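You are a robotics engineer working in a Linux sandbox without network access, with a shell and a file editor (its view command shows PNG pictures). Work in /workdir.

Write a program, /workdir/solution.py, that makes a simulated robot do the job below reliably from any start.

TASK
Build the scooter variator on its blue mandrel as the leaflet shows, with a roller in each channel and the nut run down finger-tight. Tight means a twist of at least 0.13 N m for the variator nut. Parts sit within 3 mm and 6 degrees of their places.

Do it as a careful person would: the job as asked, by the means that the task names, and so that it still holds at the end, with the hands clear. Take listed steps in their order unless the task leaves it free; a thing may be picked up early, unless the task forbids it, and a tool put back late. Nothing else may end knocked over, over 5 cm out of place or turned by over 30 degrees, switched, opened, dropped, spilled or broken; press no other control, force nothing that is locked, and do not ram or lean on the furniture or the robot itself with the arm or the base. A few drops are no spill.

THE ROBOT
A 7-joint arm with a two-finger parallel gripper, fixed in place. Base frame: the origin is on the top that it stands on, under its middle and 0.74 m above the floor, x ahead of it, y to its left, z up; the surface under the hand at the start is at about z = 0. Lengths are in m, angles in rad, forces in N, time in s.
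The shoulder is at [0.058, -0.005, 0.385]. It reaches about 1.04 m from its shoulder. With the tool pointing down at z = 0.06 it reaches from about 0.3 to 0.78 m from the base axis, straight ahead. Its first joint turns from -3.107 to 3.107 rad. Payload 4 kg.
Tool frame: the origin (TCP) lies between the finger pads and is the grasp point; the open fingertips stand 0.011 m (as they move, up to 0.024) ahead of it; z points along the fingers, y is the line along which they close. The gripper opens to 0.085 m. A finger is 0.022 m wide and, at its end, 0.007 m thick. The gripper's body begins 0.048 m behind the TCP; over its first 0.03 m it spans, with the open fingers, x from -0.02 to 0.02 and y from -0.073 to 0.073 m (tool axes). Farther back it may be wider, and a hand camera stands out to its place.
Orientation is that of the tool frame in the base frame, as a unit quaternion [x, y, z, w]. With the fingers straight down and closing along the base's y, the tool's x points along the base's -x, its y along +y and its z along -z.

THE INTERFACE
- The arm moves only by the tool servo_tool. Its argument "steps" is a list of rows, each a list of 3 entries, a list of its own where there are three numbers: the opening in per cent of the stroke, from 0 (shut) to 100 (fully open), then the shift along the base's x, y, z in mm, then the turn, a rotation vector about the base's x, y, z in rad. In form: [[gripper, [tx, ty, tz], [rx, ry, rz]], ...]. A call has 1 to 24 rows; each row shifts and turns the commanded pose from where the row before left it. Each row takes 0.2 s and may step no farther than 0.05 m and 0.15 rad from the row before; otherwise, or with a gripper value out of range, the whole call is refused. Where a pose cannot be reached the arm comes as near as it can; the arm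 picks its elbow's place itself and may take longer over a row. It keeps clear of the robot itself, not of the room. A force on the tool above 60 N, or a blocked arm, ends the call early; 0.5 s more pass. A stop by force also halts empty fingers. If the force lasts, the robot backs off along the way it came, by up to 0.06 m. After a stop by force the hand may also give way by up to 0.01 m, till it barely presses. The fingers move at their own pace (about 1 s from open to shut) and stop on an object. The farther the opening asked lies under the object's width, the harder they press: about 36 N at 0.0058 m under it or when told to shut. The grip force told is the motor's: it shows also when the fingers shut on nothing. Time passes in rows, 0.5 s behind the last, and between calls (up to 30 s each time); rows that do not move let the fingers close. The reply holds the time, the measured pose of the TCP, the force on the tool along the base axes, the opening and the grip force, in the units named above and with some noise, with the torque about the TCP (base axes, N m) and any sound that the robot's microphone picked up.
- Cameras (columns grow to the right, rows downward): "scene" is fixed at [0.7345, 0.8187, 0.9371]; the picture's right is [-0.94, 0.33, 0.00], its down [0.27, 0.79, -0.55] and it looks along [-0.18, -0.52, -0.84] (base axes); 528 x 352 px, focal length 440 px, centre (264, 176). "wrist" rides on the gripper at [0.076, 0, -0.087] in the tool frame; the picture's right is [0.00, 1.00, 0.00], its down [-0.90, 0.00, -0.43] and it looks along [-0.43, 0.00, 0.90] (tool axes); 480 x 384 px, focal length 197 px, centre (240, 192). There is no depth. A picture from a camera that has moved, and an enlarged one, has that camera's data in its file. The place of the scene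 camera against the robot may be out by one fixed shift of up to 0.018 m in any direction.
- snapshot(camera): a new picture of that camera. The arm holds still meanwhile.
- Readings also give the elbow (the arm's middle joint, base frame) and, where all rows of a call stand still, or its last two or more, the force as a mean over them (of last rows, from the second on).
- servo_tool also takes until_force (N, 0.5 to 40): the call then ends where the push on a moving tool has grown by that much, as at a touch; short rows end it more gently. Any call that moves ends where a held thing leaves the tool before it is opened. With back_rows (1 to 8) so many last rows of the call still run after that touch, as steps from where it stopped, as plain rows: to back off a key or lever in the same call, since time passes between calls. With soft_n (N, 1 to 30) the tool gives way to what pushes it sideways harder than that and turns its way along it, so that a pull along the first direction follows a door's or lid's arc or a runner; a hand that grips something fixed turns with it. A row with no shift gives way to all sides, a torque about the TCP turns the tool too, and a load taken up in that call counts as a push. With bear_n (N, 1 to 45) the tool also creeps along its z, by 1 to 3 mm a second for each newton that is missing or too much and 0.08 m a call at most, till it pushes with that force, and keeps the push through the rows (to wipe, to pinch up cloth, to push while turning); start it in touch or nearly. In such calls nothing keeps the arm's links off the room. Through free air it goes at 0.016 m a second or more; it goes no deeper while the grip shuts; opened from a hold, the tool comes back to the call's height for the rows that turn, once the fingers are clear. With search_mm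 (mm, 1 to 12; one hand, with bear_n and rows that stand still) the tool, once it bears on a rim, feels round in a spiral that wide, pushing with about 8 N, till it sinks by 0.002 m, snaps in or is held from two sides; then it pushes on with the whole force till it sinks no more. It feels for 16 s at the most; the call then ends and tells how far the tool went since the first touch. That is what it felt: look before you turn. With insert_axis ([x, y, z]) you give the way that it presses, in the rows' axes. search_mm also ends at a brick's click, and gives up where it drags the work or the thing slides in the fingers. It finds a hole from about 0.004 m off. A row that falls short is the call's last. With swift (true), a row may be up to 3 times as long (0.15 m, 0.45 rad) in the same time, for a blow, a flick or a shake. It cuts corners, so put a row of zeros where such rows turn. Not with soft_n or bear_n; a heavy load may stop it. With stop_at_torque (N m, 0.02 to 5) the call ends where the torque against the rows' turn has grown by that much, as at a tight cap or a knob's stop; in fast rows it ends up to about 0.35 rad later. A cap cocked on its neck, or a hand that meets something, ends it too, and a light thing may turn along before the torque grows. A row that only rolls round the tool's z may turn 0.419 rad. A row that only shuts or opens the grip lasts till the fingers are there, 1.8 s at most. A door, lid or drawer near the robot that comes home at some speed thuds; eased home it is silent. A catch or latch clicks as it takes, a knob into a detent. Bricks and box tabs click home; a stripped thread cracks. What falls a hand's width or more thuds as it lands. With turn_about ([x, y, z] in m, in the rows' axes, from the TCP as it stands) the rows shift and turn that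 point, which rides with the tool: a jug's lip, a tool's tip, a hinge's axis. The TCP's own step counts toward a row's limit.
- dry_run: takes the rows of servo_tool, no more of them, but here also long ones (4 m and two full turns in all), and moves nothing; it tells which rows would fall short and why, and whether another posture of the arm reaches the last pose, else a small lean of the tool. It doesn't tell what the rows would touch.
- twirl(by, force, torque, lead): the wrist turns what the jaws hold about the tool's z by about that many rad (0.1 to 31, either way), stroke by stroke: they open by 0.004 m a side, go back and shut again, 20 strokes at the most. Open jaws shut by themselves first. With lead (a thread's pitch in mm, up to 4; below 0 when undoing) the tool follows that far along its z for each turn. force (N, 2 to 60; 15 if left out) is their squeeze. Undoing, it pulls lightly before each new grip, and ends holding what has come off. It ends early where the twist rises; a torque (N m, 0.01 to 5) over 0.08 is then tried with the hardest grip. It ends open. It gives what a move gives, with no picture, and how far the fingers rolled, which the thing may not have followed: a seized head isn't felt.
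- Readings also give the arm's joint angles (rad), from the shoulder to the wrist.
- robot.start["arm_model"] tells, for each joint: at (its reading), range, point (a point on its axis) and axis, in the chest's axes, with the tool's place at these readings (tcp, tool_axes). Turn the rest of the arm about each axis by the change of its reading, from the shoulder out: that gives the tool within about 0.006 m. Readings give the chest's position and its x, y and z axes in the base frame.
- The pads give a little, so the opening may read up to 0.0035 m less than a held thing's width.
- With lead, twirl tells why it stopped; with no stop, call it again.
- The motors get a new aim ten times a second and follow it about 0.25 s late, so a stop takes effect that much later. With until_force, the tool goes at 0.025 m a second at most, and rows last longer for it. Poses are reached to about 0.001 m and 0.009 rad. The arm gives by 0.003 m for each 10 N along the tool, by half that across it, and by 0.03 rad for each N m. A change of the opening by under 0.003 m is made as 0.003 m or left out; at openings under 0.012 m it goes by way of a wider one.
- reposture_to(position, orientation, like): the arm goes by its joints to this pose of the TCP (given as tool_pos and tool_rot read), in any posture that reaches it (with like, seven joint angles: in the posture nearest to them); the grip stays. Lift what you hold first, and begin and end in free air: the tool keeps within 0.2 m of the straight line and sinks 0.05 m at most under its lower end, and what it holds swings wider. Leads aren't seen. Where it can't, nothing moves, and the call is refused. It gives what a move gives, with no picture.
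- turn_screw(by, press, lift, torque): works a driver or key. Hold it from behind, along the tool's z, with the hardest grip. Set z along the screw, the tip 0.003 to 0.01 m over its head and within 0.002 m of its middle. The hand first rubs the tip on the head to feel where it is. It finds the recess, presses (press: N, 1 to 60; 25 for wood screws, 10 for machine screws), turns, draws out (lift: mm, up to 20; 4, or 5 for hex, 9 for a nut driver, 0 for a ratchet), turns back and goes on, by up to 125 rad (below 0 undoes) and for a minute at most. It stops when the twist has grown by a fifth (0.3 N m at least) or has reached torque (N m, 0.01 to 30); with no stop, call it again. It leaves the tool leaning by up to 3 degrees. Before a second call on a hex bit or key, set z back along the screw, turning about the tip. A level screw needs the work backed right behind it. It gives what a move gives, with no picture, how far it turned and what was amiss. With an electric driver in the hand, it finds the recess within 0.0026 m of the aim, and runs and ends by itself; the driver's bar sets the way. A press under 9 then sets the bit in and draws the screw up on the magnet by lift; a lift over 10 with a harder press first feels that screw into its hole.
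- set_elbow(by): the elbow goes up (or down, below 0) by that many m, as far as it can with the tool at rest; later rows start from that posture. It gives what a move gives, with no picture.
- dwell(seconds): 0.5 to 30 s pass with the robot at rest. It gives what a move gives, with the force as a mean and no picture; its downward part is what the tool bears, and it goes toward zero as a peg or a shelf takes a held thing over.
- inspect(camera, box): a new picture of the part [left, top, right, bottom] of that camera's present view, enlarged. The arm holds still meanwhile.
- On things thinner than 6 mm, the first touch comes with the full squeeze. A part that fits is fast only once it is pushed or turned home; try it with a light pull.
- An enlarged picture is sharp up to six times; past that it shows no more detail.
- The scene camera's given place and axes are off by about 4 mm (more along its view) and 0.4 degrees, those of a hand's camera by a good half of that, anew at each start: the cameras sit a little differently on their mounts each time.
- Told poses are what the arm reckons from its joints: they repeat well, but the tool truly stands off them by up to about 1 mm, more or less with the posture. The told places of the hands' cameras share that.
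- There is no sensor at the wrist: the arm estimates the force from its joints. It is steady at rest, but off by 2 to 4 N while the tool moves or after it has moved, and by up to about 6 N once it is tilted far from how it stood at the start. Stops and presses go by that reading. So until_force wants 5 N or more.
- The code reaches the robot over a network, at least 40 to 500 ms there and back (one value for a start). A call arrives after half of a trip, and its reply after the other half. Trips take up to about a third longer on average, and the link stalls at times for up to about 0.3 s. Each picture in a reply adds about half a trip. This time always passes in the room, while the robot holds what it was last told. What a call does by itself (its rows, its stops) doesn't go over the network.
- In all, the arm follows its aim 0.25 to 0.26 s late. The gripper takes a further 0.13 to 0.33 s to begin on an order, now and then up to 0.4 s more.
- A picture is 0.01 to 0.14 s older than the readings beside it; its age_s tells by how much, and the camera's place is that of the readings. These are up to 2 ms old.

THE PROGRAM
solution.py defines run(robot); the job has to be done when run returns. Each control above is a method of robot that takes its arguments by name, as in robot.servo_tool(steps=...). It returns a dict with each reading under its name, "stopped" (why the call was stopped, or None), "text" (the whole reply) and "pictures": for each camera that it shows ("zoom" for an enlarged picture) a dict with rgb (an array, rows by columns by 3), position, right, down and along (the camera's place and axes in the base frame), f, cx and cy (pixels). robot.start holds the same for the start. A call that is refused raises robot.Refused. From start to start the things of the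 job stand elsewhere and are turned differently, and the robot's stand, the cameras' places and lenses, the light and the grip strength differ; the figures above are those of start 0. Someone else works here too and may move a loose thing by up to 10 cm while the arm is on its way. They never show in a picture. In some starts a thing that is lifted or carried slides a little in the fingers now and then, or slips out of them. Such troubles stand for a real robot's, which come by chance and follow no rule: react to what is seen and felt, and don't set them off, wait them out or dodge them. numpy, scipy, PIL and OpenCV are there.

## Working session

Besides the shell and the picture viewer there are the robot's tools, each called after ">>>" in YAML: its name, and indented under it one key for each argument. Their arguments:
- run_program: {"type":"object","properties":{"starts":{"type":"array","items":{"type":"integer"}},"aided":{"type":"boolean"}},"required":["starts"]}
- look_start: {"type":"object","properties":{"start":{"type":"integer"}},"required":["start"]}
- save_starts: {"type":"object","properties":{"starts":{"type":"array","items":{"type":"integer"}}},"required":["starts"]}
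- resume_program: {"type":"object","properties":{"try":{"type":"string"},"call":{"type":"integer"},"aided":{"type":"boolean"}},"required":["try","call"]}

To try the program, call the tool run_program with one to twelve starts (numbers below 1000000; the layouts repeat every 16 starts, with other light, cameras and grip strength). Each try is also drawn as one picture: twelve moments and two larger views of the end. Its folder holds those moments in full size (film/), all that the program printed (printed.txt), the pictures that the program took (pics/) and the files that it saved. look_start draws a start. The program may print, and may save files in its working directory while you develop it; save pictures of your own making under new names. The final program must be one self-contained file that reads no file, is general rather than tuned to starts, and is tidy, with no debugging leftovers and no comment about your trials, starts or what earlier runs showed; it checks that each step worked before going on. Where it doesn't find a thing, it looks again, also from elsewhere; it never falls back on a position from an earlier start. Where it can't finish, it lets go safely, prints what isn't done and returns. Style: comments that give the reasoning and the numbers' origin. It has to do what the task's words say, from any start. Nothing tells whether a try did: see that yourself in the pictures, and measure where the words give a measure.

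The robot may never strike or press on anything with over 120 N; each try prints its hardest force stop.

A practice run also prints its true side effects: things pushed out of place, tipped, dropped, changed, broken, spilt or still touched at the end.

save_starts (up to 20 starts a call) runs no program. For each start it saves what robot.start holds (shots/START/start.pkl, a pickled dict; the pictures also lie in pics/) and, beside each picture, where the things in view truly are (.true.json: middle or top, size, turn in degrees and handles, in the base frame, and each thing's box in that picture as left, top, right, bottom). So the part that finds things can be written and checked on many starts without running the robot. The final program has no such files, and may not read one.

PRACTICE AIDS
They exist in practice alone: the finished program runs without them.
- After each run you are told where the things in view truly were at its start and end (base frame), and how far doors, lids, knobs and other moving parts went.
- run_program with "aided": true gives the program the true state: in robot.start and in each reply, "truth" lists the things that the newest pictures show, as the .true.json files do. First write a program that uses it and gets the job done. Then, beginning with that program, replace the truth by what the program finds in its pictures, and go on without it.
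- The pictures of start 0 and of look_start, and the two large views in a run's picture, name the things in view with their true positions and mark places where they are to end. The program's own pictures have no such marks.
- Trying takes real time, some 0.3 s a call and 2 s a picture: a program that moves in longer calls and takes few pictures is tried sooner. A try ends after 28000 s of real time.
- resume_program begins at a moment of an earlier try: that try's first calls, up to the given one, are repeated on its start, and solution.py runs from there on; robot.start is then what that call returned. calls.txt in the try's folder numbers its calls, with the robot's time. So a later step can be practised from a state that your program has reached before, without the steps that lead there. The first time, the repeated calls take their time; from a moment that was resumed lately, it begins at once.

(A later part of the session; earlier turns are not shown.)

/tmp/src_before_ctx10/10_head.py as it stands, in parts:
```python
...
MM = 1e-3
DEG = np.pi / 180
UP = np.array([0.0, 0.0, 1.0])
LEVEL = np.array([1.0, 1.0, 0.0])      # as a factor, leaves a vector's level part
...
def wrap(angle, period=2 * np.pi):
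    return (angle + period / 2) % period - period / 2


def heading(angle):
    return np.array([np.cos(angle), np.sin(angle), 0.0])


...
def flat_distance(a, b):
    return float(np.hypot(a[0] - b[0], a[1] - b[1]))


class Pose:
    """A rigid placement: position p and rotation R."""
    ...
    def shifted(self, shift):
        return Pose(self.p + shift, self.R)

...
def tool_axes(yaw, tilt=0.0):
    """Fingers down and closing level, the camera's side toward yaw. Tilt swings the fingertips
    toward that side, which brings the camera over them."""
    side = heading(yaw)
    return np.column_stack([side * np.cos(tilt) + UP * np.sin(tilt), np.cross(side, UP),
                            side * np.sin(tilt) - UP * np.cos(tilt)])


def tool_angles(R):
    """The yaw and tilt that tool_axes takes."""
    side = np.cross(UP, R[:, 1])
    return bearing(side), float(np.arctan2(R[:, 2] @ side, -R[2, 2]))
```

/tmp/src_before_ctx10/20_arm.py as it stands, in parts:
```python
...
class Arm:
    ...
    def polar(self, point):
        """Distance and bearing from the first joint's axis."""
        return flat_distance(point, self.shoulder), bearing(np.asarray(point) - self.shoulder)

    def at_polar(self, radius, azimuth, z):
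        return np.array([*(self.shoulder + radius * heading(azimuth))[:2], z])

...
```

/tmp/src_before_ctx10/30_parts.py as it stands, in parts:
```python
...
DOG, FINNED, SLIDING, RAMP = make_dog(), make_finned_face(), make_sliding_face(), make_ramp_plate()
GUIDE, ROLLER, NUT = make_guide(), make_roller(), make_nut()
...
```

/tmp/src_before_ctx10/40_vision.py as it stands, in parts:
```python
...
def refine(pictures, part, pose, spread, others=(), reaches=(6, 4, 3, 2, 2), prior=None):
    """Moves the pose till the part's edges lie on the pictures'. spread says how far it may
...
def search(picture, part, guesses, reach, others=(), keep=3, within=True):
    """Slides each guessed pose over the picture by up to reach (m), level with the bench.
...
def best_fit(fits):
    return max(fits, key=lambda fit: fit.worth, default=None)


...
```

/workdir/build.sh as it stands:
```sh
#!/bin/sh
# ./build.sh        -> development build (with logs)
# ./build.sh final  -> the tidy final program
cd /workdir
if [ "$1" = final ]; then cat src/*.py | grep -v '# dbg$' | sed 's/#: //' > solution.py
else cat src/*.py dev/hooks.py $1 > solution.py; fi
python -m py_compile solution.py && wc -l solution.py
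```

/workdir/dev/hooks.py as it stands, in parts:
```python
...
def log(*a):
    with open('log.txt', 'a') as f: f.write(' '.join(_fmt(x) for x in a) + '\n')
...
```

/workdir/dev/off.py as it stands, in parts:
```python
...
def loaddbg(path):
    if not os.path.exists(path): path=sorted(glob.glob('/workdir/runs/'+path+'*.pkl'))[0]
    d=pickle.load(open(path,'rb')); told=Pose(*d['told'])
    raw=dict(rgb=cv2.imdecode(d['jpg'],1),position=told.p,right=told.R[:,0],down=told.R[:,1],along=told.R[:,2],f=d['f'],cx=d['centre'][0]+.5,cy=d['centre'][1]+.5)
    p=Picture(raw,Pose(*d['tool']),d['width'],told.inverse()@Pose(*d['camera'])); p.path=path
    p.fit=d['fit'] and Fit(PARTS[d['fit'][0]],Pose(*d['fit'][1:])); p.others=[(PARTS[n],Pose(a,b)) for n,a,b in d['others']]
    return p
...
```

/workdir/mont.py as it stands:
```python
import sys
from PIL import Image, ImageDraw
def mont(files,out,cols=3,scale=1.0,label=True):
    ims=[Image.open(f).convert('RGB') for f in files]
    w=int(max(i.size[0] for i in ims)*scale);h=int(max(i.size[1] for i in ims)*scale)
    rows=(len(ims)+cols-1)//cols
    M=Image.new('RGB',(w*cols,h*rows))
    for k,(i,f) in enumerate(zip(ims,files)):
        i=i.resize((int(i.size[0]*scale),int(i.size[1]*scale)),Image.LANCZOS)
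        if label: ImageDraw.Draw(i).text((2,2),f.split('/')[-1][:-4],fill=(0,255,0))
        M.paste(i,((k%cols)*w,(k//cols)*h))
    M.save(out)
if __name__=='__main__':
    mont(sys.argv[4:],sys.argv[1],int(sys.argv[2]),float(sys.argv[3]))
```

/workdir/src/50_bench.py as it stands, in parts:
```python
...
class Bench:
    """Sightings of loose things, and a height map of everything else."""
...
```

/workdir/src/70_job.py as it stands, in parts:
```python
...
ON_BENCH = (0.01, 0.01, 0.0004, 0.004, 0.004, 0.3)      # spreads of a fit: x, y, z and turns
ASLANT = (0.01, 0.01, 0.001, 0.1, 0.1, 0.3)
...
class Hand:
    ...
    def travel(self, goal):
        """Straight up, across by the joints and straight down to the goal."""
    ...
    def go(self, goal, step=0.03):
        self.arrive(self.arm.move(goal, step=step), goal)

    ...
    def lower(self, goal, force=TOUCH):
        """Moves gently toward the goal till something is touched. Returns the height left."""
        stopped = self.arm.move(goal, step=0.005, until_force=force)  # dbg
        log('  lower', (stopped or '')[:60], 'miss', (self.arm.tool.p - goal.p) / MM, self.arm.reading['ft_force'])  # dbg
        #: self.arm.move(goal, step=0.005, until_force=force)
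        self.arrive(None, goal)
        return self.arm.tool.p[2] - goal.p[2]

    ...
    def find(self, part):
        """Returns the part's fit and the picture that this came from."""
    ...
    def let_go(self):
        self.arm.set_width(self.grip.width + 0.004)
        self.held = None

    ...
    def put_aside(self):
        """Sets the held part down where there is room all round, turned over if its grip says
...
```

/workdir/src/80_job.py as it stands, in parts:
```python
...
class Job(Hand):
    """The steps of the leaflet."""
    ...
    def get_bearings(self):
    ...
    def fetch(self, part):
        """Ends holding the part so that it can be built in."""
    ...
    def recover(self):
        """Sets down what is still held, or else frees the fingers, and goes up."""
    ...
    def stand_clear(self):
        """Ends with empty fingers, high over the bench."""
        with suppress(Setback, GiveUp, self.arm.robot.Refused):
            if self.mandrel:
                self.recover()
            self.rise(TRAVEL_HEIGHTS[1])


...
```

```bash
cd /workdir && cat dev/drop.py; cat > dev/perch.py <<'EOF'
# dev only: lays a roller on the loose ramp plate, forgets it, and has the program fetch it again
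def run(robot):
    job = Job(robot)
    job.get_bearings()
    ramp, _ = job.find(RAMP)
    job.fetch(ROLLER)
    seed = int(abs(job.mandrel.p[0]) * 1e4)
    r, floor = [(0.046, 0.003), (0.030, 0.005)][seed % 2]
    yaw, tilt = tool_angles(job.arm.aim.R)
    az = job.arm.polar(ramp.middle)[1]
    angles = ramp.pose.yaw + np.array([60, 180, 300]) * DEG
    a = min(angles, key=lambda a: abs(wrap(a - az, np.pi)))
    spot = ramp.middle * LEVEL + r * heading(a) + UP * (floor + 0.0105)
    R = tool_axes(az + wrap(a - az, np.pi), tilt)
    tool = Pose(spot - R @ job.held.middle, R)
    job.travel(tool.shifted(0.04 * UP)); job.lower(tool); job.let_go(); job.go(tool.shifted(0.05 * UP)); job.recover()
    log('PERCHED', spot / MM, 'r', r, 't', job.arm.reading['time'])
    cands = Bench.candidates
    Bench.candidates = lambda self, part, near: [s for s in cands(self, part, near) if flat_distance(s.p, ramp.middle) < 0.075]
    job.left_at = job.arm.at_polar(0.3, az + 1.0, 0.0)
    for attempt in range(4):
        log('==', 'roller', attempt, 't', job.arm.reading['time'])
        try:
            job.fetch(ROLLER); print('fetched', attempt); job.put_aside(); break
        except Setback as s:
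            print(s); log('SETBACK', s)
        except GiveUp as s:
            print(s); break
        job.recover()
    job.stand_clear()
EOF
./build.sh dev/perch.py
```

```text
# ---- drop injection (development only): opens the jaws at a random point of a carry ----
import random as _random
_RND = _random.Random()
_DROP = dict(left=None, chance={'roller': 0.15, 'slide guide': 0.2}, default=0.25, count=0, most=4, span=(0.0, 0.5))
_take0 = Hand.take
def _take(self, fit, grip):
    if not _DROP.get('seeded'):
        _RND.seed(int(self.mandrel.p[0] * 1e7)); _DROP['seeded'] = True
    _DROP['left'] = None
    _take0(self, fit, grip)
    key = fit.part.name
    if _DROP['count'] < _DROP['most'] and _DROP.get('last') != (key, len(self.built)) and _RND.random() < _DROP['chance'].get(key, _DROP['default']):
        way = flat_distance(fit.middle, self.mandrel.p) + (0.04 if fit.part in (ROLLER, GUIDE) else 0.11)
        _DROP['left'] = _RND.uniform(0, way); _DROP['last'] = (key, len(self.built))
Hand.take = _take
_move0, _swing0 = Arm.move, Arm.swing
def _lose(arm):
    _DROP['left'] = None; _DROP['count'] += 1
    log('INJECT drop at', arm.tool.p / MM)
    arm.set_width(arm.width + 0.003); arm.set_width(0.0)
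def _between(a, b, k):
    return Pose(a.p + (b.p - a.p) * k, turn(Rotation.from_matrix(b.R @ a.R.T).as_rotvec() * k) @ a.R)
def _move(self, *goals, **o):
    if _DROP['left'] is not None and self.opening == 0 and len(goals) == 1 and 'until_force' not in o:
        d = np.linalg.norm(goals[0].p - self.aim.p)
        if _DROP['left'] < d:
            k = _DROP['left'] / d; _DROP['left'] = None
            _move0(self, _between(self.aim, goals[0], k), **o); _lose(self)
            return 'the held thing left'
        _DROP['left'] -= d
    return _move0(self, *goals, **o)
def _swing(self, tool):
    if _DROP['left'] is not None and self.opening == 0:
        d = np.linalg.norm(tool.p - self.aim.p)
        if _DROP['left'] < d:
            way = self.way_to(self.posture(tool)); k = int(_DROP['left'] / d * len(way)); _DROP['left'] = None
            if k: _move0(self, *way[:k], step=0.045)
            _lose(self)
            return 'the held thing left'
        _DROP['left'] -= d
    return _swing0(self, tool)
Arm.move, Arm.swing = _move, _swing
2425 solution.py
```

>>> run_program:
  starts: [1,2,3,6,8,11]

```text
start 1: the program crashed; ended at 145 s after 92 calls; force stops 0; side effects: none; picture: runs/047_start1/film.png
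truly, at the start (base frame, m): starter dog middle [0.52, 0.28, 0.005], turned -23.0 degrees; finned drive face middle [0.619, 0.505, 0.016], turned -105.0 degrees; copper shim middle [0.456, 0.199, 0.015], turned -154.0 degrees; long drive boss middle [0.689, 0.303, 0.018], turned 172.0 degrees; sliding face middle [0.808, 0.336, 0.021], turned -133.0 degrees; roller weight middle [0.635, -0.004, 0.01], turned 52.0 degrees; roller weight middle [0.553, -0.144, 0.01], turned -134.0 degrees; roller weight middle [0.607, 0.328, 0.01], turned -145.0 degrees; roller weight middle [0.446, 0.061, 0.01], turned -168.0 degrees; roller weight middle [0.686, 0.155, 0.01], turned 18.0 degrees; roller weight middle [0.72, 0.027, 0.01], turned 61.0 degrees; ramp plate middle [0.554, 0.08, 0.009], turned 142.0 degrees; slide guide middle [0.458, 0.319, 0.008], turned -92.0 degrees; slide guide middle [0.349, 0.133, 0.008], turned -169.0 degrees; slide guide middle [0.544, -0.052, 0.008], turned -152.0 degrees; spacer collar middle [0.333, 0.069, 0.006], turned 176.0 degrees
truly, at the end (base frame, m): starter dog middle [0.52, 0.28, 0.005], turned -23.0 degrees; finned drive face middle [0.619, 0.505, 0.016], turned -105.0 degrees; copper shim middle [0.456, 0.199, 0.015], turned -154.0 degrees; long drive boss middle [0.689, 0.303, 0.018], turned 172.0 degrees; sliding face middle [0.808, 0.336, 0.021], turned -133.0 degrees; roller weight middle [0.635, -0.004, 0.01], turned 52.0 degrees; roller weight middle [0.553, -0.144, 0.01], turned -134.0 degrees; roller weight middle [0.607, 0.328, 0.01], turned -145.0 degrees; roller weight middle [0.446, 0.061, 0.01], turned -168.0 degrees; roller weight middle [0.686, 0.155, 0.01], turned 18.0 degrees; roller weight middle [0.72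, 0.027, 0.01], turned 61.0 degrees; ramp plate middle [0.554, 0.08, 0.009], turned 142.0 degrees; slide guide middle [0.458, 0.319, 0.008], turned -92.0 degrees; slide guide middle [0.349, 0.133, 0.008], turned -169.0 degrees; slide guide middle [0.544, -0.052, 0.008], turned -152.0 degrees; steel washer middle [0.402, 0.173, 0.015], turned -154.0 degrees
Traceback (most recent call last):
  File "solution.py", line 2401, in run
    job.fetch(ROLLER)
    ~~~~~~~~~^^^^^^^^
  File "solution.py", line 2077, in fetch
    grip = self.choose_grip(fit, further, rails)
  File "solution.py", line 1676, in choose_grip
    onward = further(grip)
  File "solution.py", line 2075, in further
    return self.placings(part, held, grip.width)[0][0] + 0.6 * blind
           ~~~~~~~~~~~~~^^^^^^^^^^^^^^^^^^^^^^^^
  File "solution.py", line 2033, in placings
    for seat in self.seats(part):
                ~~~~~~~~~~^^^^^^
  File "solution.py", line 2015, in seats
    seats = [self.pose_of(SLIDING) @ upright([0, 0, 0], angle * DEG)
             ~~~~~~~~~~~~~~~~~~~~~~^~~~~~~~~~~~~~~~~~~~~~~~~~~~~~~~~
TypeError: unsupported operand type(s) for @: 'NoneType' and 'Pose'

start 2: the program crashed; ended at 143 s after 95 calls; force stops 0; side effects: none; picture: runs/047_start2/film.png
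truly, at the start (base frame, m): starter dog middle [0.115, 0.531, 0.005], turned -157.0 degrees; finned drive face middle [0.089, 0.732, 0.016], turned -105.0 degrees; copper shim middle [0.205, 0.445, 0.015], turned -90.0 degrees; long drive boss middle [0.28, 0.66, 0.018], turned -4.0 degrees; sliding face middle [0.425, 0.771, 0.021], turned 13.0 degrees; roller weight middle [0.314, 0.276, 0.01], turned 126.0 degrees; roller weight middle [0.203, 0.624, 0.01], turned -10.0 degrees; roller weight middle [0.211, 0.72, 0.01], turned 56.0 degrees; roller weight middle [0.37, 0.623, 0.01], turned -128.0 degrees; roller weight middle [0.169, 0.255, 0.01], turned -112.0 degrees; roller weight middle [0.374, 0.494, 0.01], turned 117.0 degrees; ramp plate middle [0.299, 0.411, 0.009], turned 90.0 degrees; slide guide middle [0.216, 0.499, 0.008], turned -179.0 degrees; slide guide middle [0.417, 0.283, 0.008], turned 103.0 degrees; slide guide middle [0.376, 0.297, 0.008], turned 153.0 degrees; spacer collar middle [0.091, 0.426, 0.006], turned -58.0 degrees
truly, at the end (base frame, m): starter dog middle [0.115, 0.531, 0.005], turned -157.0 degrees; finned drive face middle [0.089, 0.732, 0.016], turned -105.0 degrees; copper shim middle [0.205, 0.445, 0.015], turned -90.0 degrees; long drive boss middle [0.28, 0.66, 0.018], turned -4.0 degrees; sliding face middle [0.425, 0.771, 0.021], turned 13.0 degrees; roller weight middle [0.314, 0.276, 0.01], turned 126.0 degrees; roller weight middle [0.203, 0.624, 0.01], turned -10.0 degrees; roller weight middle [0.211, 0.72, 0.01], turned 56.0 degrees; roller weight middle [0.37, 0.623, 0.01], turned -128.0 degrees; roller weight middle [0.374, 0.494, 0.01], turned 117.0 degrees; ramp plate middle [0.299, 0.411, 0.009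], turned 90.0 degrees; slide guide middle [0.216, 0.499, 0.008], turned -179.0 degrees; slide guide middle [0.417, 0.283, 0.008], turned 103.0 degrees; slide guide middle [0.376, 0.297, 0.008], turned 153.0 degrees; spacer collar middle [0.091, 0.426, 0.006], turned -58.0 degrees; steel washer middle [0.205, 0.385, 0.015], turned -90.0 degrees
Traceback (most recent call last):
  File "solution.py", line 2401, in run
    job.fetch(ROLLER)
    ~~~~~~~~~^^^^^^^^
  File "solution.py", line 2077, in fetch
    grip = self.choose_grip(fit, further, rails)
  File "solution.py", line 1676, in choose_grip
    onward = further(grip)
  File "solution.py", line 2075, in further
    return self.placings(part, held, grip.width)[0][0] + 0.6 * blind
           ~~~~~~~~~~~~~^^^^^^^^^^^^^^^^^^^^^^^^
  File "solution.py", line 2033, in placings
    for seat in self.seats(part):
                ~~~~~~~~~~^^^^^^
  File "solution.py", line 2015, in seats
    seats = [self.pose_of(SLIDING) @ upright([0, 0, 0], angle * DEG)
             ~~~~~~~~~~~~~~~~~~~~~~^~~~~~~~~~~~~~~~~~~~~~~~~~~~~~~~~
TypeError: unsupported operand type(s) for @: 'NoneType' and 'Pose'

start 3: the program crashed; ended at 146 s after 92 calls; force stops 0; side effects: none; picture: runs/047_start3/film.png
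truly, at the start (base frame, m): starter dog middle [0.382, 0.25, 0.005], turned -105.0 degrees; finned drive face middle [0.655, 0.483, 0.016], turned -158.0 degrees; copper shim middle [0.499, 0.18, 0.015], turned -133.0 degrees; long drive boss middle [0.69, 0.314, 0.018], turned 119.0 degrees; sliding face middle [0.862, 0.308, 0.021], turned -124.0 degrees; roller weight middle [0.55, 0.246, 0.01], turned -59.0 degrees; roller weight middle [0.619, 0.363, 0.01], turned 110.0 degrees; roller weight middle [0.729, 0.206, 0.01], turned 56.0 degrees; roller weight middle [0.445, -0.075, 0.01], turned -4.0 degrees; roller weight middle [0.55, -0.11, 0.01], turned 43.0 degrees; roller weight middle [0.665, 0.147, 0.01], turned 140.0 degrees; ramp plate middle [0.532, 0.035, 0.009], turned -70.0 degrees; slide guide middle [0.6, 0.261, 0.008], turned -32.0 degrees; slide guide middle [0.54, -0.159, 0.008], turned 150.0 degrees; slide guide middle [0.36, 0.111, 0.008], turned -46.0 degrees; spacer collar middle [0.506, 0.398, 0.006], turned 154.0 degrees
truly, at the end (base frame, m): starter dog middle [0.382, 0.25, 0.005], turned -105.0 degrees; finned drive face middle [0.655, 0.483, 0.016], turned -158.0 degrees; copper shim middle [0.499, 0.18, 0.015], turned -133.0 degrees; long drive boss middle [0.69, 0.314, 0.018], turned 119.0 degrees; sliding face middle [0.862, 0.308, 0.021], turned -124.0 degrees; roller weight middle [0.55, 0.246, 0.01], turned -59.0 degrees; roller weight middle [0.619, 0.363, 0.01], turned 110.0 degrees; roller weight middle [0.729, 0.206, 0.01], turned 56.0 degrees; roller weight middle [0.445, -0.075, 0.01], turned -4.0 degrees; roller weight middle [0.55, -0.11, 0.01], turned 43.0 degrees; roller weight middle [0.665, 0.147, 0.01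], turned 140.0 degrees; ramp plate middle [0.532, 0.035, 0.009], turned -70.0 degrees; slide guide middle [0.6, 0.261, 0.008], turned -32.0 degrees; slide guide middle [0.54, -0.159, 0.008], turned 150.0 degrees; slide guide middle [0.36, 0.111, 0.008], turned -46.0 degrees; spacer collar middle [0.506, 0.398, 0.006], turned 154.0 degrees
Traceback (most recent call last):
  File "solution.py", line 2401, in run
    job.fetch(ROLLER)
    ~~~~~~~~~^^^^^^^^
  File "solution.py", line 2077, in fetch
    grip = self.choose_grip(fit, further, rails)
  File "solution.py", line 1676, in choose_grip
    onward = further(grip)
  File "solution.py", line 2075, in further
    return self.placings(part, held, grip.width)[0][0] + 0.6 * blind
           ~~~~~~~~~~~~~^^^^^^^^^^^^^^^^^^^^^^^^
  File "solution.py", line 2033, in placings
    for seat in self.seats(part):
                ~~~~~~~~~~^^^^^^
  File "solution.py", line 2015, in seats
    seats = [self.pose_of(SLIDING) @ upright([0, 0, 0], angle * DEG)
             ~~~~~~~~~~~~~~~~~~~~~~^~~~~~~~~~~~~~~~~~~~~~~~~~~~~~~~~
TypeError: unsupported operand type(s) for @: 'NoneType' and 'Pose'

start 6: the program crashed; ended at 132 s after 95 calls; force stops 0; side effects: none; picture: runs/047_start6/film.png
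truly, at the start (base frame, m): starter dog middle [0.44, 0.304, 0.005], turned 135.0 degrees; finned drive face middle [0.571, 0.369, 0.016], turned -43.0 degrees; copper shim middle [0.329, 0.124, 0.015], turned -139.0 degrees; long drive boss middle [0.326, 0.222, 0.018], turned 108.0 degrees; sliding face middle [0.722, 0.215, 0.021], turned 50.0 degrees; roller weight middle [0.456, -0.113, 0.01], turned 68.0 degrees; roller weight middle [0.438, 0.209, 0.01], turned -145.0 degrees; roller weight middle [0.406, 0.177, 0.01], turned -149.0 degrees; roller weight middle [0.518, 0.254, 0.01], turned 86.0 degrees; roller weight middle [0.405, 0.255, 0.01], turned -69.0 degrees; roller weight middle [0.603, 0.19, 0.01], turned 154.0 degrees; ramp plate middle [0.392, 0.013, 0.009], turned -116.0 degrees; slide guide middle [0.25, 0.272, 0.008], turned 8.0 degrees; slide guide middle [0.26, -0.018, 0.008], turned 17.0 degrees; slide guide middle [0.49, -0.076, 0.008], turned -43.0 degrees; spacer collar middle [0.176, 0.051, 0.006], turned 88.0 degrees
truly, at the end (base frame, m): starter dog middle [0.44, 0.304, 0.005], turned 135.0 degrees; finned drive face middle [0.571, 0.369, 0.016], turned -43.0 degrees; copper shim middle [0.329, 0.124, 0.015], turned -139.0 degrees; long drive boss middle [0.326, 0.222, 0.018], turned 108.0 degrees; sliding face middle [0.722, 0.215, 0.021], turned 50.0 degrees; roller weight middle [0.456, -0.113, 0.01], turned 68.0 degrees; roller weight middle [0.438, 0.209, 0.01], turned -145.0 degrees; roller weight middle [0.406, 0.177, 0.01], turned -149.0 degrees; roller weight middle [0.518, 0.254, 0.01], turned 86.0 degrees; roller weight middle [0.405, 0.255, 0.01], turned -69.0 degrees; roller weight middle [0.603, 0.19, 0.01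], turned 154.0 degrees; ramp plate middle [0.392, 0.013, 0.009], turned -116.0 degrees; slide guide middle [0.25, 0.272, 0.008], turned 8.0 degrees; slide guide middle [0.49, -0.076, 0.008], turned -43.0 degrees; spacer collar middle [0.176, 0.051, 0.006], turned 88.0 degrees; steel washer middle [0.284, 0.085, 0.015], turned -139.0 degrees
Traceback (most recent call last):
  File "solution.py", line 2401, in run
    job.fetch(ROLLER)
    ~~~~~~~~~^^^^^^^^
  File "solution.py", line 2077, in fetch
    grip = self.choose_grip(fit, further, rails)
  File "solution.py", line 1676, in choose_grip
    onward = further(grip)
  File "solution.py", line 2075, in further
    return self.placings(part, held, grip.width)[0][0] + 0.6 * blind
           ~~~~~~~~~~~~~^^^^^^^^^^^^^^^^^^^^^^^^
  File "solution.py", line 2033, in placings
    for seat in self.seats(part):
                ~~~~~~~~~~^^^^^^
  File "solution.py", line 2015, in seats
    seats = [self.pose_of(SLIDING) @ upright([0, 0, 0], angle * DEG)
             ~~~~~~~~~~~~~~~~~~~~~~^~~~~~~~~~~~~~~~~~~~~~~~~~~~~~~~~
TypeError: unsupported operand type(s) for @: 'NoneType' and 'Pose'

start 8: the program crashed; ended at 118 s after 102 calls; force stops 0; side effects: none; picture: runs/047_start8/film.png
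truly, at the start (base frame, m): starter dog middle [0.32, 0.549, 0.005], turned -54.0 degrees; finned drive face middle [0.002, 0.67, 0.016], turned 77.0 degrees; copper shim middle [0.136, 0.378, 0.015], turned -116.0 degrees; long drive boss middle [0.045, 0.532, 0.018], turned 50.0 degrees; sliding face middle [0.33, 0.714, 0.021], turned -75.0 degrees; roller weight middle [0.1, 0.579, 0.01], turned -140.0 degrees; roller weight middle [0.205, 0.687, 0.01], turned 138.0 degrees; roller weight middle [0.18, 0.64, 0.01], turned 1.0 degrees; roller weight middle [0.164, 0.592, 0.01], turned 54.0 degrees; roller weight middle [0.428, 0.567, 0.01], turned 42.0 degrees; roller weight middle [0.382, 0.245, 0.01], turned -148.0 degrees; ramp plate middle [0.282, 0.367, 0.009], turned 86.0 degrees; slide guide middle [0.377, 0.305, 0.008], turned 139.0 degrees; slide guide middle [0.184, 0.445, 0.008], turned 58.0 degrees; slide guide middle [0.296, 0.255, 0.008], turned 169.0 degrees; spacer collar middle [0.214, 0.267, 0.006], turned 98.0 degrees
truly, at the end (base frame, m): starter dog middle [0.32, 0.549, 0.005], turned -54.0 degrees; finned drive face middle [0.002, 0.67, 0.016], turned 77.0 degrees; copper shim middle [0.136, 0.378, 0.015], turned -116.0 degrees; long drive boss middle [0.045, 0.532, 0.018], turned 50.0 degrees; sliding face middle [0.33, 0.714, 0.021], turned -75.0 degrees; roller weight middle [0.1, 0.579, 0.01], turned -140.0 degrees; roller weight middle [0.205, 0.687, 0.01], turned 138.0 degrees; roller weight middle [0.18, 0.64, 0.01], turned 1.0 degrees; roller weight middle [0.164, 0.592, 0.01], turned 54.0 degrees; roller weight middle [0.428, 0.567, 0.01], turned 42.0 degrees; roller weight middle [0.382, 0.245, 0.01], turned -148.0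 degrees; ramp plate middle [0.282, 0.367, 0.009], turned 86.0 degrees; slide guide middle [0.377, 0.305, 0.008], turned 139.0 degrees; slide guide middle [0.184, 0.445, 0.008], turned 58.0 degrees; slide guide middle [0.296, 0.255, 0.008], turned 169.0 degrees; spacer collar middle [0.214, 0.267, 0.006], turned 98.0 degrees
Traceback (most recent call last):
  File "solution.py", line 2401, in run
    job.fetch(ROLLER)
    ~~~~~~~~~^^^^^^^^
  File "solution.py", line 2077, in fetch
    grip = self.choose_grip(fit, further, rails)
  File "solution.py", line 1676, in choose_grip
    onward = further(grip)
  File "solution.py", line 2075, in further
    return self.placings(part, held, grip.width)[0][0] + 0.6 * blind
           ~~~~~~~~~~~~~^^^^^^^^^^^^^^^^^^^^^^^^
  File "solution.py", line 2033, in placings
    for seat in self.seats(part):
                ~~~~~~~~~~^^^^^^
  File "solution.py", line 2015, in seats
    seats = [self.pose_of(SLIDING) @ upright([0, 0, 0], angle * DEG)
             ~~~~~~~~~~~~~~~~~~~~~~^~~~~~~~~~~~~~~~~~~~~~~~~~~~~~~~~
TypeError: unsupported operand type(s) for @: 'NoneType' and 'Pose'

start 11: the program crashed; ended at 131 s after 92 calls; force stops 0; side effects: none; picture: runs/047_start11/film.png
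truly, at the start (base frame, m): starter dog middle [0.73, 0.307, 0.005], turned 62.0 degrees; finned drive face middle [0.718, 0.491, 0.016], turned -130.0 degrees; copper shim middle [0.471, 0.188, 0.015], turned -158.0 degrees; long drive boss middle [0.611, 0.39, 0.018], turned 111.0 degrees; sliding face middle [0.883, 0.276, 0.021], turned -48.0 degrees; roller weight middle [0.662, 0.124, 0.01], turned -162.0 degrees; roller weight middle [0.82, 0.129, 0.01], turned 131.0 degrees; roller weight middle [0.743, 0.223, 0.01], turned 19.0 degrees; roller weight middle [0.543, 0.25, 0.01], turned 169.0 degrees; roller weight middle [0.612, -0.012, 0.01], turned -29.0 degrees; roller weight middle [0.604, 0.334, 0.01], turned 114.0 degrees; ramp plate middle [0.542, 0.079, 0.009], turned -162.0 degrees; slide guide middle [0.42, 0.279, 0.008], turned -91.0 degrees; slide guide middle [0.58, -0.031, 0.008], turned -103.0 degrees; slide guide middle [0.522, -0.097, 0.008], turned 175.0 degrees; spacer collar middle [0.356, 0.114, 0.006], turned 67.0 degrees
truly, at the end (base frame, m): starter dog middle [0.73, 0.307, 0.005], turned 62.0 degrees; finned drive face middle [0.718, 0.491, 0.016], turned -130.0 degrees; copper shim middle [0.471, 0.188, 0.015], turned -158.0 degrees; long drive boss middle [0.611, 0.39, 0.018], turned 111.0 degrees; sliding face middle [0.883, 0.276, 0.021], turned -48.0 degrees; roller weight middle [0.662, 0.124, 0.01], turned -162.0 degrees; roller weight middle [0.82, 0.129, 0.01], turned 131.0 degrees; roller weight middle [0.743, 0.223, 0.01], turned 19.0 degrees; roller weight middle [0.543, 0.25, 0.01], turned 169.0 degrees; roller weight middle [0.612, -0.012, 0.01], turned -29.0 degrees; roller weight middle [0.604, 0.334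, 0.01], turned 114.0 degrees; ramp plate middle [0.542, 0.079, 0.009], turned -162.0 degrees; slide guide middle [0.42, 0.279, 0.008], turned -91.0 degrees; slide guide middle [0.58, -0.031, 0.008], turned -103.0 degrees; slide guide middle [0.522, -0.097, 0.008], turned 175.0 degrees; steel washer middle [0.416, 0.166, 0.015], turned -158.0 degrees
Traceback (most recent call last):
  File "solution.py", line 2401, in run
    job.fetch(ROLLER)
    ~~~~~~~~~^^^^^^^^
  File "solution.py", line 2077, in fetch
    grip = self.choose_grip(fit, further, rails)
  File "solution.py", line 1676, in choose_grip
    onward = further(grip)
  File "solution.py", line 2075, in further
    return self.placings(part, held, grip.width)[0][0] + 0.6 * blind
           ~~~~~~~~~~~~~^^^^^^^^^^^^^^^^^^^^^^^^
  File "solution.py", line 2033, in placings
    for seat in self.seats(part):
                ~~~~~~~~~~^^^^^^
  File "solution.py", line 2015, in seats
    seats = [self.pose_of(SLIDING) @ upright([0, 0, 0], angle * DEG)
             ~~~~~~~~~~~~~~~~~~~~~~^~~~~~~~~~~~~~~~~~~~~~~~~~~~~~~~~
TypeError: unsupported operand type(s) for @: 'NoneType' and 'Pose'
```

```bash
cd /workdir && sed -i 's/^    job.get_bearings()/    job.get_bearings(); job.placings = lambda *a: [(0.0,)]/' dev/perch.py && ./build.sh dev/perch.py
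```

```text
2425 solution.py
```

>>> run_program:
  starts: [1,2,8,11]

```text
start 1: the program ran to its end; ended at 2121 s after 1086 calls; force stops 0; side effects: none; picture: runs/048_start1/film.png
truly, at the start (base frame, m): starter dog middle [0.52, 0.28, 0.005], turned -23.0 degrees; finned drive face middle [0.619, 0.505, 0.016], turned -105.0 degrees; copper shim middle [0.456, 0.199, 0.015], turned -154.0 degrees; long drive boss middle [0.689, 0.303, 0.018], turned 172.0 degrees; sliding face middle [0.808, 0.336, 0.021], turned -133.0 degrees; roller weight middle [0.635, -0.004, 0.01], turned 52.0 degrees; roller weight middle [0.553, -0.144, 0.01], turned -134.0 degrees; roller weight middle [0.607, 0.328, 0.01], turned -145.0 degrees; roller weight middle [0.446, 0.061, 0.01], turned -168.0 degrees; roller weight middle [0.686, 0.155, 0.01], turned 18.0 degrees; roller weight middle [0.72, 0.027, 0.01], turned 61.0 degrees; ramp plate middle [0.554, 0.08, 0.009], turned 142.0 degrees; slide guide middle [0.458, 0.319, 0.008], turned -92.0 degrees; slide guide middle [0.349, 0.133, 0.008], turned -169.0 degrees; slide guide middle [0.544, -0.052, 0.008], turned -152.0 degrees; spacer collar middle [0.333, 0.069, 0.006], turned 176.0 degrees
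truly, at the end (base frame, m): starter dog middle [0.52, 0.28, 0.005], turned -23.0 degrees; finned drive face middle [0.619, 0.505, 0.016], turned -105.0 degrees; copper shim middle [0.456, 0.199, 0.015], turned -154.0 degrees; long drive boss middle [0.689, 0.303, 0.018], turned 172.0 degrees; sliding face middle [0.808, 0.336, 0.021], turned -133.0 degrees; roller weight middle [0.635, -0.004, 0.01], turned 52.0 degrees; roller weight middle [0.553, -0.144, 0.01], turned -134.0 degrees; roller weight middle [0.197, 0.116, 0.01], turned 174.0 degrees; roller weight middle [0.446, 0.061, 0.01], turned -168.0 degrees; roller weight middle [0.584, 0.397, 0.008], turned -50.0 degrees; roller weight middle [0.72, 0.027, 0.01], turned 61.0 degrees; ramp plate middle [0.554, 0.08, 0.009], turned 142.0 degrees; slide guide middle [0.458, 0.319, 0.008], turned -92.0 degrees; slide guide middle [0.349, 0.133, 0.008], turned -169.0 degrees; slide guide middle [0.544, -0.052, 0.008], turned -152.0 degrees; spacer collar middle [0.333, 0.069, 0.006], turned 176.0 degrees
it isn't where it was
it isn't where it was
fetched 2
it slipped out
no roller was found

start 2: the program ran to its end; ended at 1130 s after 638 calls; force stops 0; side effects: none; picture: runs/048_start2/film.png
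truly, at the start (base frame, m): starter dog middle [0.115, 0.531, 0.005], turned -157.0 degrees; finned drive face middle [0.089, 0.732, 0.016], turned -105.0 degrees; copper shim middle [0.205, 0.445, 0.015], turned -90.0 degrees; long drive boss middle [0.28, 0.66, 0.018], turned -4.0 degrees; sliding face middle [0.425, 0.771, 0.021], turned 13.0 degrees; roller weight middle [0.314, 0.276, 0.01], turned 126.0 degrees; roller weight middle [0.203, 0.624, 0.01], turned -10.0 degrees; roller weight middle [0.211, 0.72, 0.01], turned 56.0 degrees; roller weight middle [0.37, 0.623, 0.01], turned -128.0 degrees; roller weight middle [0.169, 0.255, 0.01], turned -112.0 degrees; roller weight middle [0.374, 0.494, 0.01], turned 117.0 degrees; ramp plate middle [0.299, 0.411, 0.009], turned 90.0 degrees; slide guide middle [0.216, 0.499, 0.008], turned -179.0 degrees; slide guide middle [0.417, 0.283, 0.008], turned 103.0 degrees; slide guide middle [0.376, 0.297, 0.008], turned 153.0 degrees; spacer collar middle [0.091, 0.426, 0.006], turned -58.0 degrees
truly, at the end (base frame, m): starter dog middle [0.115, 0.531, 0.005], turned -157.0 degrees; finned drive face middle [0.089, 0.732, 0.016], turned -105.0 degrees; copper shim middle [0.205, 0.445, 0.015], turned -90.0 degrees; long drive boss middle [0.28, 0.66, 0.018], turned -4.0 degrees; sliding face middle [0.425, 0.771, 0.021], turned 13.0 degrees; roller weight middle [0.314, 0.276, 0.01], turned 126.0 degrees; roller weight middle [0.203, 0.624, 0.01], turned -10.0 degrees; roller weight middle [0.211, 0.72, 0.01], turned 56.0 degrees; roller weight middle [0.37, 0.623, 0.01], turned -128.0 degrees; roller weight middle [0.169, 0.255, 0.01], turned -112.0 degrees; ramp plate middle [0.299, 0.411, 0.009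], turned 90.0 degrees; slide guide middle [0.216, 0.499, 0.008], turned -179.0 degrees; slide guide middle [0.417, 0.283, 0.008], turned 103.0 degrees; slide guide middle [0.376, 0.297, 0.008], turned 153.0 degrees; spacer collar middle [0.091, 0.426, 0.006], turned -58.0 degrees; steel washer middle [0.205, 0.385, 0.015], turned -90.0 degrees
no roller was found

start 8: the program ran to its end; ended at 539 s after 340 calls; force stops 0; side effects: none; picture: runs/048_start8/film.png
truly, at the start (base frame, m): starter dog middle [0.32, 0.549, 0.005], turned -54.0 degrees; finned drive face middle [0.002, 0.67, 0.016], turned 77.0 degrees; copper shim middle [0.136, 0.378, 0.015], turned -116.0 degrees; long drive boss middle [0.045, 0.532, 0.018], turned 50.0 degrees; sliding face middle [0.33, 0.714, 0.021], turned -75.0 degrees; roller weight middle [0.1, 0.579, 0.01], turned -140.0 degrees; roller weight middle [0.205, 0.687, 0.01], turned 138.0 degrees; roller weight middle [0.18, 0.64, 0.01], turned 1.0 degrees; roller weight middle [0.164, 0.592, 0.01], turned 54.0 degrees; roller weight middle [0.428, 0.567, 0.01], turned 42.0 degrees; roller weight middle [0.382, 0.245, 0.01], turned -148.0 degrees; ramp plate middle [0.282, 0.367, 0.009], turned 86.0 degrees; slide guide middle [0.377, 0.305, 0.008], turned 139.0 degrees; slide guide middle [0.184, 0.445, 0.008], turned 58.0 degrees; slide guide middle [0.296, 0.255, 0.008], turned 169.0 degrees; spacer collar middle [0.214, 0.267, 0.006], turned 98.0 degrees
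truly, at the end (base frame, m): starter dog middle [0.32, 0.549, 0.005], turned -54.0 degrees; finned drive face middle [0.002, 0.67, 0.016], turned 77.0 degrees; copper shim middle [0.136, 0.378, 0.015], turned -116.0 degrees; long drive boss middle [0.045, 0.532, 0.018], turned 50.0 degrees; sliding face middle [0.33, 0.714, 0.021], turned -75.0 degrees; roller weight middle [0.1, 0.579, 0.01], turned -140.0 degrees; roller weight middle [0.058, 0.381, 0.01], turned 90.0 degrees; roller weight middle [0.18, 0.64, 0.01], turned 1.0 degrees; roller weight middle [0.164, 0.592, 0.01], turned 54.0 degrees; roller weight middle [0.428, 0.567, 0.01], turned 42.0 degrees; roller weight middle [0.382, 0.245, 0.01], turned -148.0 degrees; ramp plate middle [0.282, 0.367, 0.009], turned 86.0 degrees; slide guide middle [0.377, 0.305, 0.008], turned 139.0 degrees; slide guide middle [0.184, 0.445, 0.008], turned 58.0 degrees; slide guide middle [0.296, 0.255, 0.008], turned 169.0 degrees; spacer collar middle [0.214, 0.267, 0.006], turned 98.0 degrees
fetched 0

start 11: the program ran to its end; ended at 346 s after 210 calls; force stops 0; side effects: none; picture: runs/048_start11/film.png
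truly, at the start (base frame, m): starter dog middle [0.73, 0.307, 0.005], turned 62.0 degrees; finned drive face middle [0.718, 0.491, 0.016], turned -130.0 degrees; copper shim middle [0.471, 0.188, 0.015], turned -158.0 degrees; long drive boss middle [0.611, 0.39, 0.018], turned 111.0 degrees; sliding face middle [0.883, 0.276, 0.021], turned -48.0 degrees; roller weight middle [0.662, 0.124, 0.01], turned -162.0 degrees; roller weight middle [0.82, 0.129, 0.01], turned 131.0 degrees; roller weight middle [0.743, 0.223, 0.01], turned 19.0 degrees; roller weight middle [0.543, 0.25, 0.01], turned 169.0 degrees; roller weight middle [0.612, -0.012, 0.01], turned -29.0 degrees; roller weight middle [0.604, 0.334, 0.01], turned 114.0 degrees; ramp plate middle [0.542, 0.079, 0.009], turned -162.0 degrees; slide guide middle [0.42, 0.279, 0.008], turned -91.0 degrees; slide guide middle [0.58, -0.031, 0.008], turned -103.0 degrees; slide guide middle [0.522, -0.097, 0.008], turned 175.0 degrees; spacer collar middle [0.356, 0.114, 0.006], turned 67.0 degrees
truly, at the end (base frame, m): starter dog middle [0.73, 0.307, 0.005], turned 62.0 degrees; finned drive face middle [0.718, 0.491, 0.016], turned -130.0 degrees; copper shim middle [0.471, 0.188, 0.015], turned -158.0 degrees; long drive boss middle [0.611, 0.39, 0.018], turned 111.0 degrees; sliding face middle [0.883, 0.276, 0.021], turned -48.0 degrees; roller weight middle [0.662, 0.124, 0.01], turned -162.0 degrees; roller weight middle [0.82, 0.129, 0.01], turned 131.0 degrees; roller weight middle [0.743, 0.223, 0.01], turned 19.0 degrees; roller weight middle [0.543, 0.25, 0.01], turned 169.0 degrees; roller weight middle [0.612, -0.012, 0.01], turned -29.0 degrees; roller weight middle [0.5, -0.027,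 0.01], turned -3.0 degrees; ramp plate middle [0.542, 0.079, 0.009], turned -162.0 degrees; slide guide middle [0.42, 0.279, 0.008], turned -91.0 degrees; slide guide middle [0.58, -0.031, 0.008], turned -103.0 degrees; slide guide middle [0.522, -0.097, 0.008], turned 175.0 degrees; spacer collar middle [0.356, 0.114, 0.006], turned 67.0 degrees
fetched 0
```

```bash
cd /workdir; for s in 1 2 8 11; do echo "--- $s"; grep -v '  go t\|REFUSED\|unsettled' runs/048_start$s/log.txt | sed -n '/PERCHED/,$p' | cut -c1-125 | head -30; done
```

```text
--- 1
PERCHED [523.6 84.1 15.5] r 0.03 t 182
== roller 0 t 182
  d014_locate_roller 0.397 at [677.4 295.7 90.9] False None
  d015_locate_roller 0.397 at [677.4 295.7 90.9] False None
  d016_locate_roller 0.613 at [507.8 74.5 2.2] False None
  d017_locate_roller 0.613 at [507.8 74.5 2.2] False None
  d018_locate_roller 0.466 at [807.3 336.3 34.3] False None
  d019_locate_roller 0.466 at [807.3 336.3 34.3] False None
  d020_locate_roller 0.00659 at [561.8 581.8 -3.0] False None
  d021_locate_roller 0.00659 at [561.8 581.8 -3.0] False None
  d022_locate_roller 0.785 at [685.9 154.2 9.5] True 97.4
  d023_locate_roller 0.785 at [685.9 154.2 9.5] True 97.4
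  grip cost 0.392 yaw/tilt 4.84 -5 open 0.027 turn None r 0.646
  d024_hover_roller 0.489 at [685.3 154.8 9.8] [-0.67 0.69 0.31]
SETBACK it isn't where it was
== roller 1 t 540
  d025_locate_roller 0.353 at [680.8 295.7 93.8] False None
  d026_locate_roller 0.353 at [680.8 295.7 93.8] False None
  d027_locate_roller 0.63 at [506.5 73.6 -2.1] False None
  d028_locate_roller 0.63 at [506.5 73.6 -2.1] False None
  d029_locate_roller 0.451 at [807.4 336.1 34.3] False None
  d030_locate_roller 0.451 at [807.4 336.1 34.3] False None
  d031_locate_roller 0.0146 at [564.7 585.9 -7.9] False None
  d032_locate_roller 0.0146 at [564.7 585.9 -7.9] False None
  d033_locate_roller 0.805 at [685.9 154.2 9.6] True 97.4
  d034_locate_roller 0.805 at [685.9 154.2 9.6] True 97.4
  grip cost 1.6 yaw/tilt 4.87 15 open 0.027 turn None r 0.639
  d035_hover_roller 0.562 at [685.1 154.9 9.8] [-0.82 0.71 0.16]
SETBACK it isn't where it was
== roller 2 t 892
--- 2
PERCHED [284.5 384.9 15.5] r 0.03 t 177
== roller 0 t 177
  d014_locate_roller 0.459 at [292.0 476.9 143.6] False None
  d015_locate_roller 0.459 at [292.0 476.9 143.6] False None
  d016_locate_roller 0.56 at [274.9 369.0 -5.2] False None
  d017_locate_roller 0.56 at [274.9 369.0 -5.2] False None
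  d018_locate_roller 0.501 at [424.6 769.3 62.0] False None
  d019_locate_roller 0.501 at [424.6 769.3 62.0] False None
  d020_locate_roller 0.000119 at [-10.0 744.2 -3.6] False None
  d021_locate_roller 0.000119 at [-10.0 744.2 -3.6] False None
  d022_locate_roller 0.673 at [309.7 458.4 11.6] True 113
  d023_locate_roller 0.673 at [309.7 458.4 11.6] True 113
  d024_locate_roller 0.577 at [287.1 365.1 -1.5] False None
  d025_locate_roller 0.577 at [287.1 365.1 -1.5] False None
  d026_locate_roller 0.44 at [425.0 769.9 33.3] False None
  d027_locate_roller 0.44 at [425.0 769.9 33.3] False None
  d028_locate_roller 0.189 at [203.9 736.4 -1.4] False None
  d029_locate_roller 0.189 at [203.9 736.4 -1.4] False None
  d030_locate_roller 0.434 at [266.0 466.6 106.0] False None
  d031_locate_roller 0.434 at [266.0 466.6 106.0] False None
  d032_locate_roller 0.625 at [280.6 368.8 3.5] False None
  d033_locate_roller 0.625 at [280.6 368.8 3.5] False None
  d034_locate_roller 0.449 at [425.2 769.7 34.8] False None
  d035_locate_roller 0.449 at [425.2 769.7 34.8] False None
  d036_locate_roller 0.116 at [199.7 739.1 9.0] False None
  d037_locate_roller 0.116 at [199.7 739.1 9.0] False None
--- 8
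PERCHED [256.3 330.4 13.5] r 0.046 t 155
== roller 0 t 155
  d015_locate_roller 0.422 at [291.0 435.6 105.6] False None
  d016_locate_roller 0.422 at [291.0 435.6 105.6] False None
  d017_locate_roller 0.722 at [258.2 331.6 14.2] True 89.9
  d018_locate_roller 0.722 at [258.2 331.6 14.2] True 89.9
  d019_locate_roller 0.435 at [329.7 713.8 33.8] False None
  d020_locate_roller 0.435 at [329.7 713.8 33.8] False None
  d021_locate_roller 0.016 at [-72.5 672.3 54.5] False None
  d022_locate_roller 0.016 at [-72.5 672.3 54.5] False None
  d023_locate_roller 0.693 at [279.4 426.3 -1.2] False None
  d024_locate_roller 0.693 at [279.4 426.3 -1.2] False None
  d025_locate_roller 0.779 at [257.8 331.6 14.1] True 90.1
  d026_locate_roller 0.779 at [257.8 331.6 14.1] True 90.1
  grip cost 1.27 yaw/tilt -2.89 10 open 0.027 turn None r 0.382
  d027_hover_roller 0.8 at [257.9 331.4 14.7] [0.12 -0.14 0.60]
  lower  miss [0.22 -0.34 0.40] [-1.1, 1.2, 0.8]
  closed 14.8 for 15 29.8
  aside [0.06 0.38 0.03] 10
  lower stopped in row 10: the force on the tool changed by as much  miss [0.52 0.14 3.6] [1.2, -0.3, 0.2]
--- 11
PERCHED [587.8 69.1 13.5] r 0.046 t 173
== roller 0 t 173
  d014_locate_roller 0.43 at [537.9 158.6 107.9] False None
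  d015_locate_roller 0.43 at [537.9 158.6 107.9] False None
  d016_locate_roller 0.863 at [589.5 68.7 13.4] True 89.7
  d017_locate_roller 0.863 at [589.5 68.7 13.4] True 89.7
  grip cost 1.12 yaw/tilt -19.4 0 open 0.027 turn None r 0.534
  d018_hover_roller 0.927 at [589.9 68.8 14.0] [0.41 0.17 0.50]
  lower  miss [0.46 -0.03 0.15] [-1.0, 0.4, 1.0]
  closed 14.8 for 15 34.9
  aside [0.50 -0.03 0.03] 0
  lower stopped in row 10: the force on the tool changed by as much  miss [-0.20 -0.04 2.8] [0.6, 0.6, 1.8]
```

```bash
cd /workdir/dev && python - <<'EOF'
from plan import *
for d in ('d024_hover_roller','d035_hover_roller'):
    p=loaddbg('048_start1/'+d); f=p.fit
    for name,spread in (('bench',ON_BENCH),('aslant',ASLANT)):
        fits=[refine([p],ROLLER,g,spread,p.others) for g in search(p,ROLLER,[f.pose],0.006,p.others,keep=2)]
        b=best_fit(fits); print(d,name,round(b.share,2),b.middle/MM,round(b.pose.lean/DEG,1))
EOF
cd ..; python mont.py pics/a.png 3 1 runs/048_start1/d02[234]*.jpg
```

```text
d024_hover_roller bench 0.51 [685.4289 154.9389  10.1127] 97.0
d024_hover_roller aslant 0.62 [685.8054 155.2438  10.9104] 95.0
d035_hover_roller bench 0.6 [685.2389 154.9924  10.1706] 96.5
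d035_hover_roller aslant 0.73 [686.6976 155.1441  11.6802] 92.1
```

View /workdir/pics/a.png

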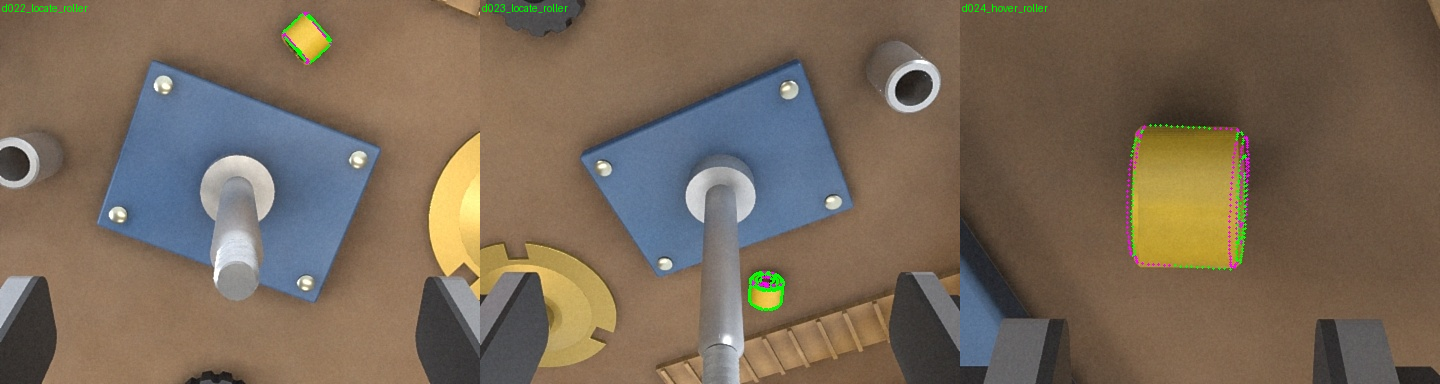

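```bash
cd /workdir/dev && python - <<'EOF'
from plan import *
for d in ('d024_hover_roller','d035_hover_roller'):
    p=loaddbg('048_start1/'+d); b=p.fit
    for k in range(3):
        b=refine([p],ROLLER,b.pose,ASLANT,p.others); print(d,k,round(b.share,2),b.middle/MM,round(b.pose.lean/DEG,1))
EOF
cd ..; grep -h '_hover_' runs/04[145]_start*/log.txt | awk '{print $2}' | sort -n | awk '{a[NR]=$1} END{print NR, a[1],a[5],a[10],a[20],a[40],a[80],a[int(NR/2)]}'; grep -h -B1 "isn't where" runs/04[45]_start*/log.txt | grep hover | cut -c1-100
```

```text
d024_hover_roller 0 0.62 [685.8054 155.2438  10.9104] 95.0
d024_hover_roller 1 0.62 [686.1507 155.3919  11.5382] 94.8
d024_hover_roller 2 0.62 [686.2118 155.4165  11.6497] 94.8
d035_hover_roller 0 0.63 [685.5217 155.1303  11.23  ] 95.3
d035_hover_roller 1 0.63 [685.6171 155.1727  11.6084] 95.2
d035_hover_roller 2 0.63 [685.6296 155.177   11.6577] 95.2
821 None 0.0414 0.146 0.474 0.776 0.825 0.917
  d027_hover_drive 0.012 at [40.8 528.8 23.4] [-5.0 -2.8 5.9]
  d029_hover_none None
  d140_hover_slide 0.56 at [376.0 297.1 14.6] [-2.5 -4.5 5.6]
  d020_hover_finned 0.0559 at [168.9 763.7 21.2] [8.4 -4.6 6.0]
  d015_hover_starter 0.0414 at [709.1 274.4 11.4] [-9.5 -3.8 5.9]
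  d029_hover_finned 0.0563 at [60.9 726.3 15.6] [-3.3 3.9 0.01]
  d081_hover_roller 0.42 at [81.1 477.3 10.8] [-5.2 -0.40 -0.96]
  d098_hover_roller 0.369 at [80.7 476.3 19.1] [-8.2 -0.78 4.6]
  d080_hover_roller 0.0136 at [614.9 349.4 17.7] [3.0 4.4 6.2]
  d097_hover_roller 0.583 at [675.6 333.3 20.8] [-1.9 7.0 5.5]
  d100_hover_roller 0.208 at [677.1 332.1 21.5] [-0.19 5.3 6.4]
  d044_hover_roller 0.0136 at [746.6 219.9 10.3] [3.0 -2.6 -0.02]
```

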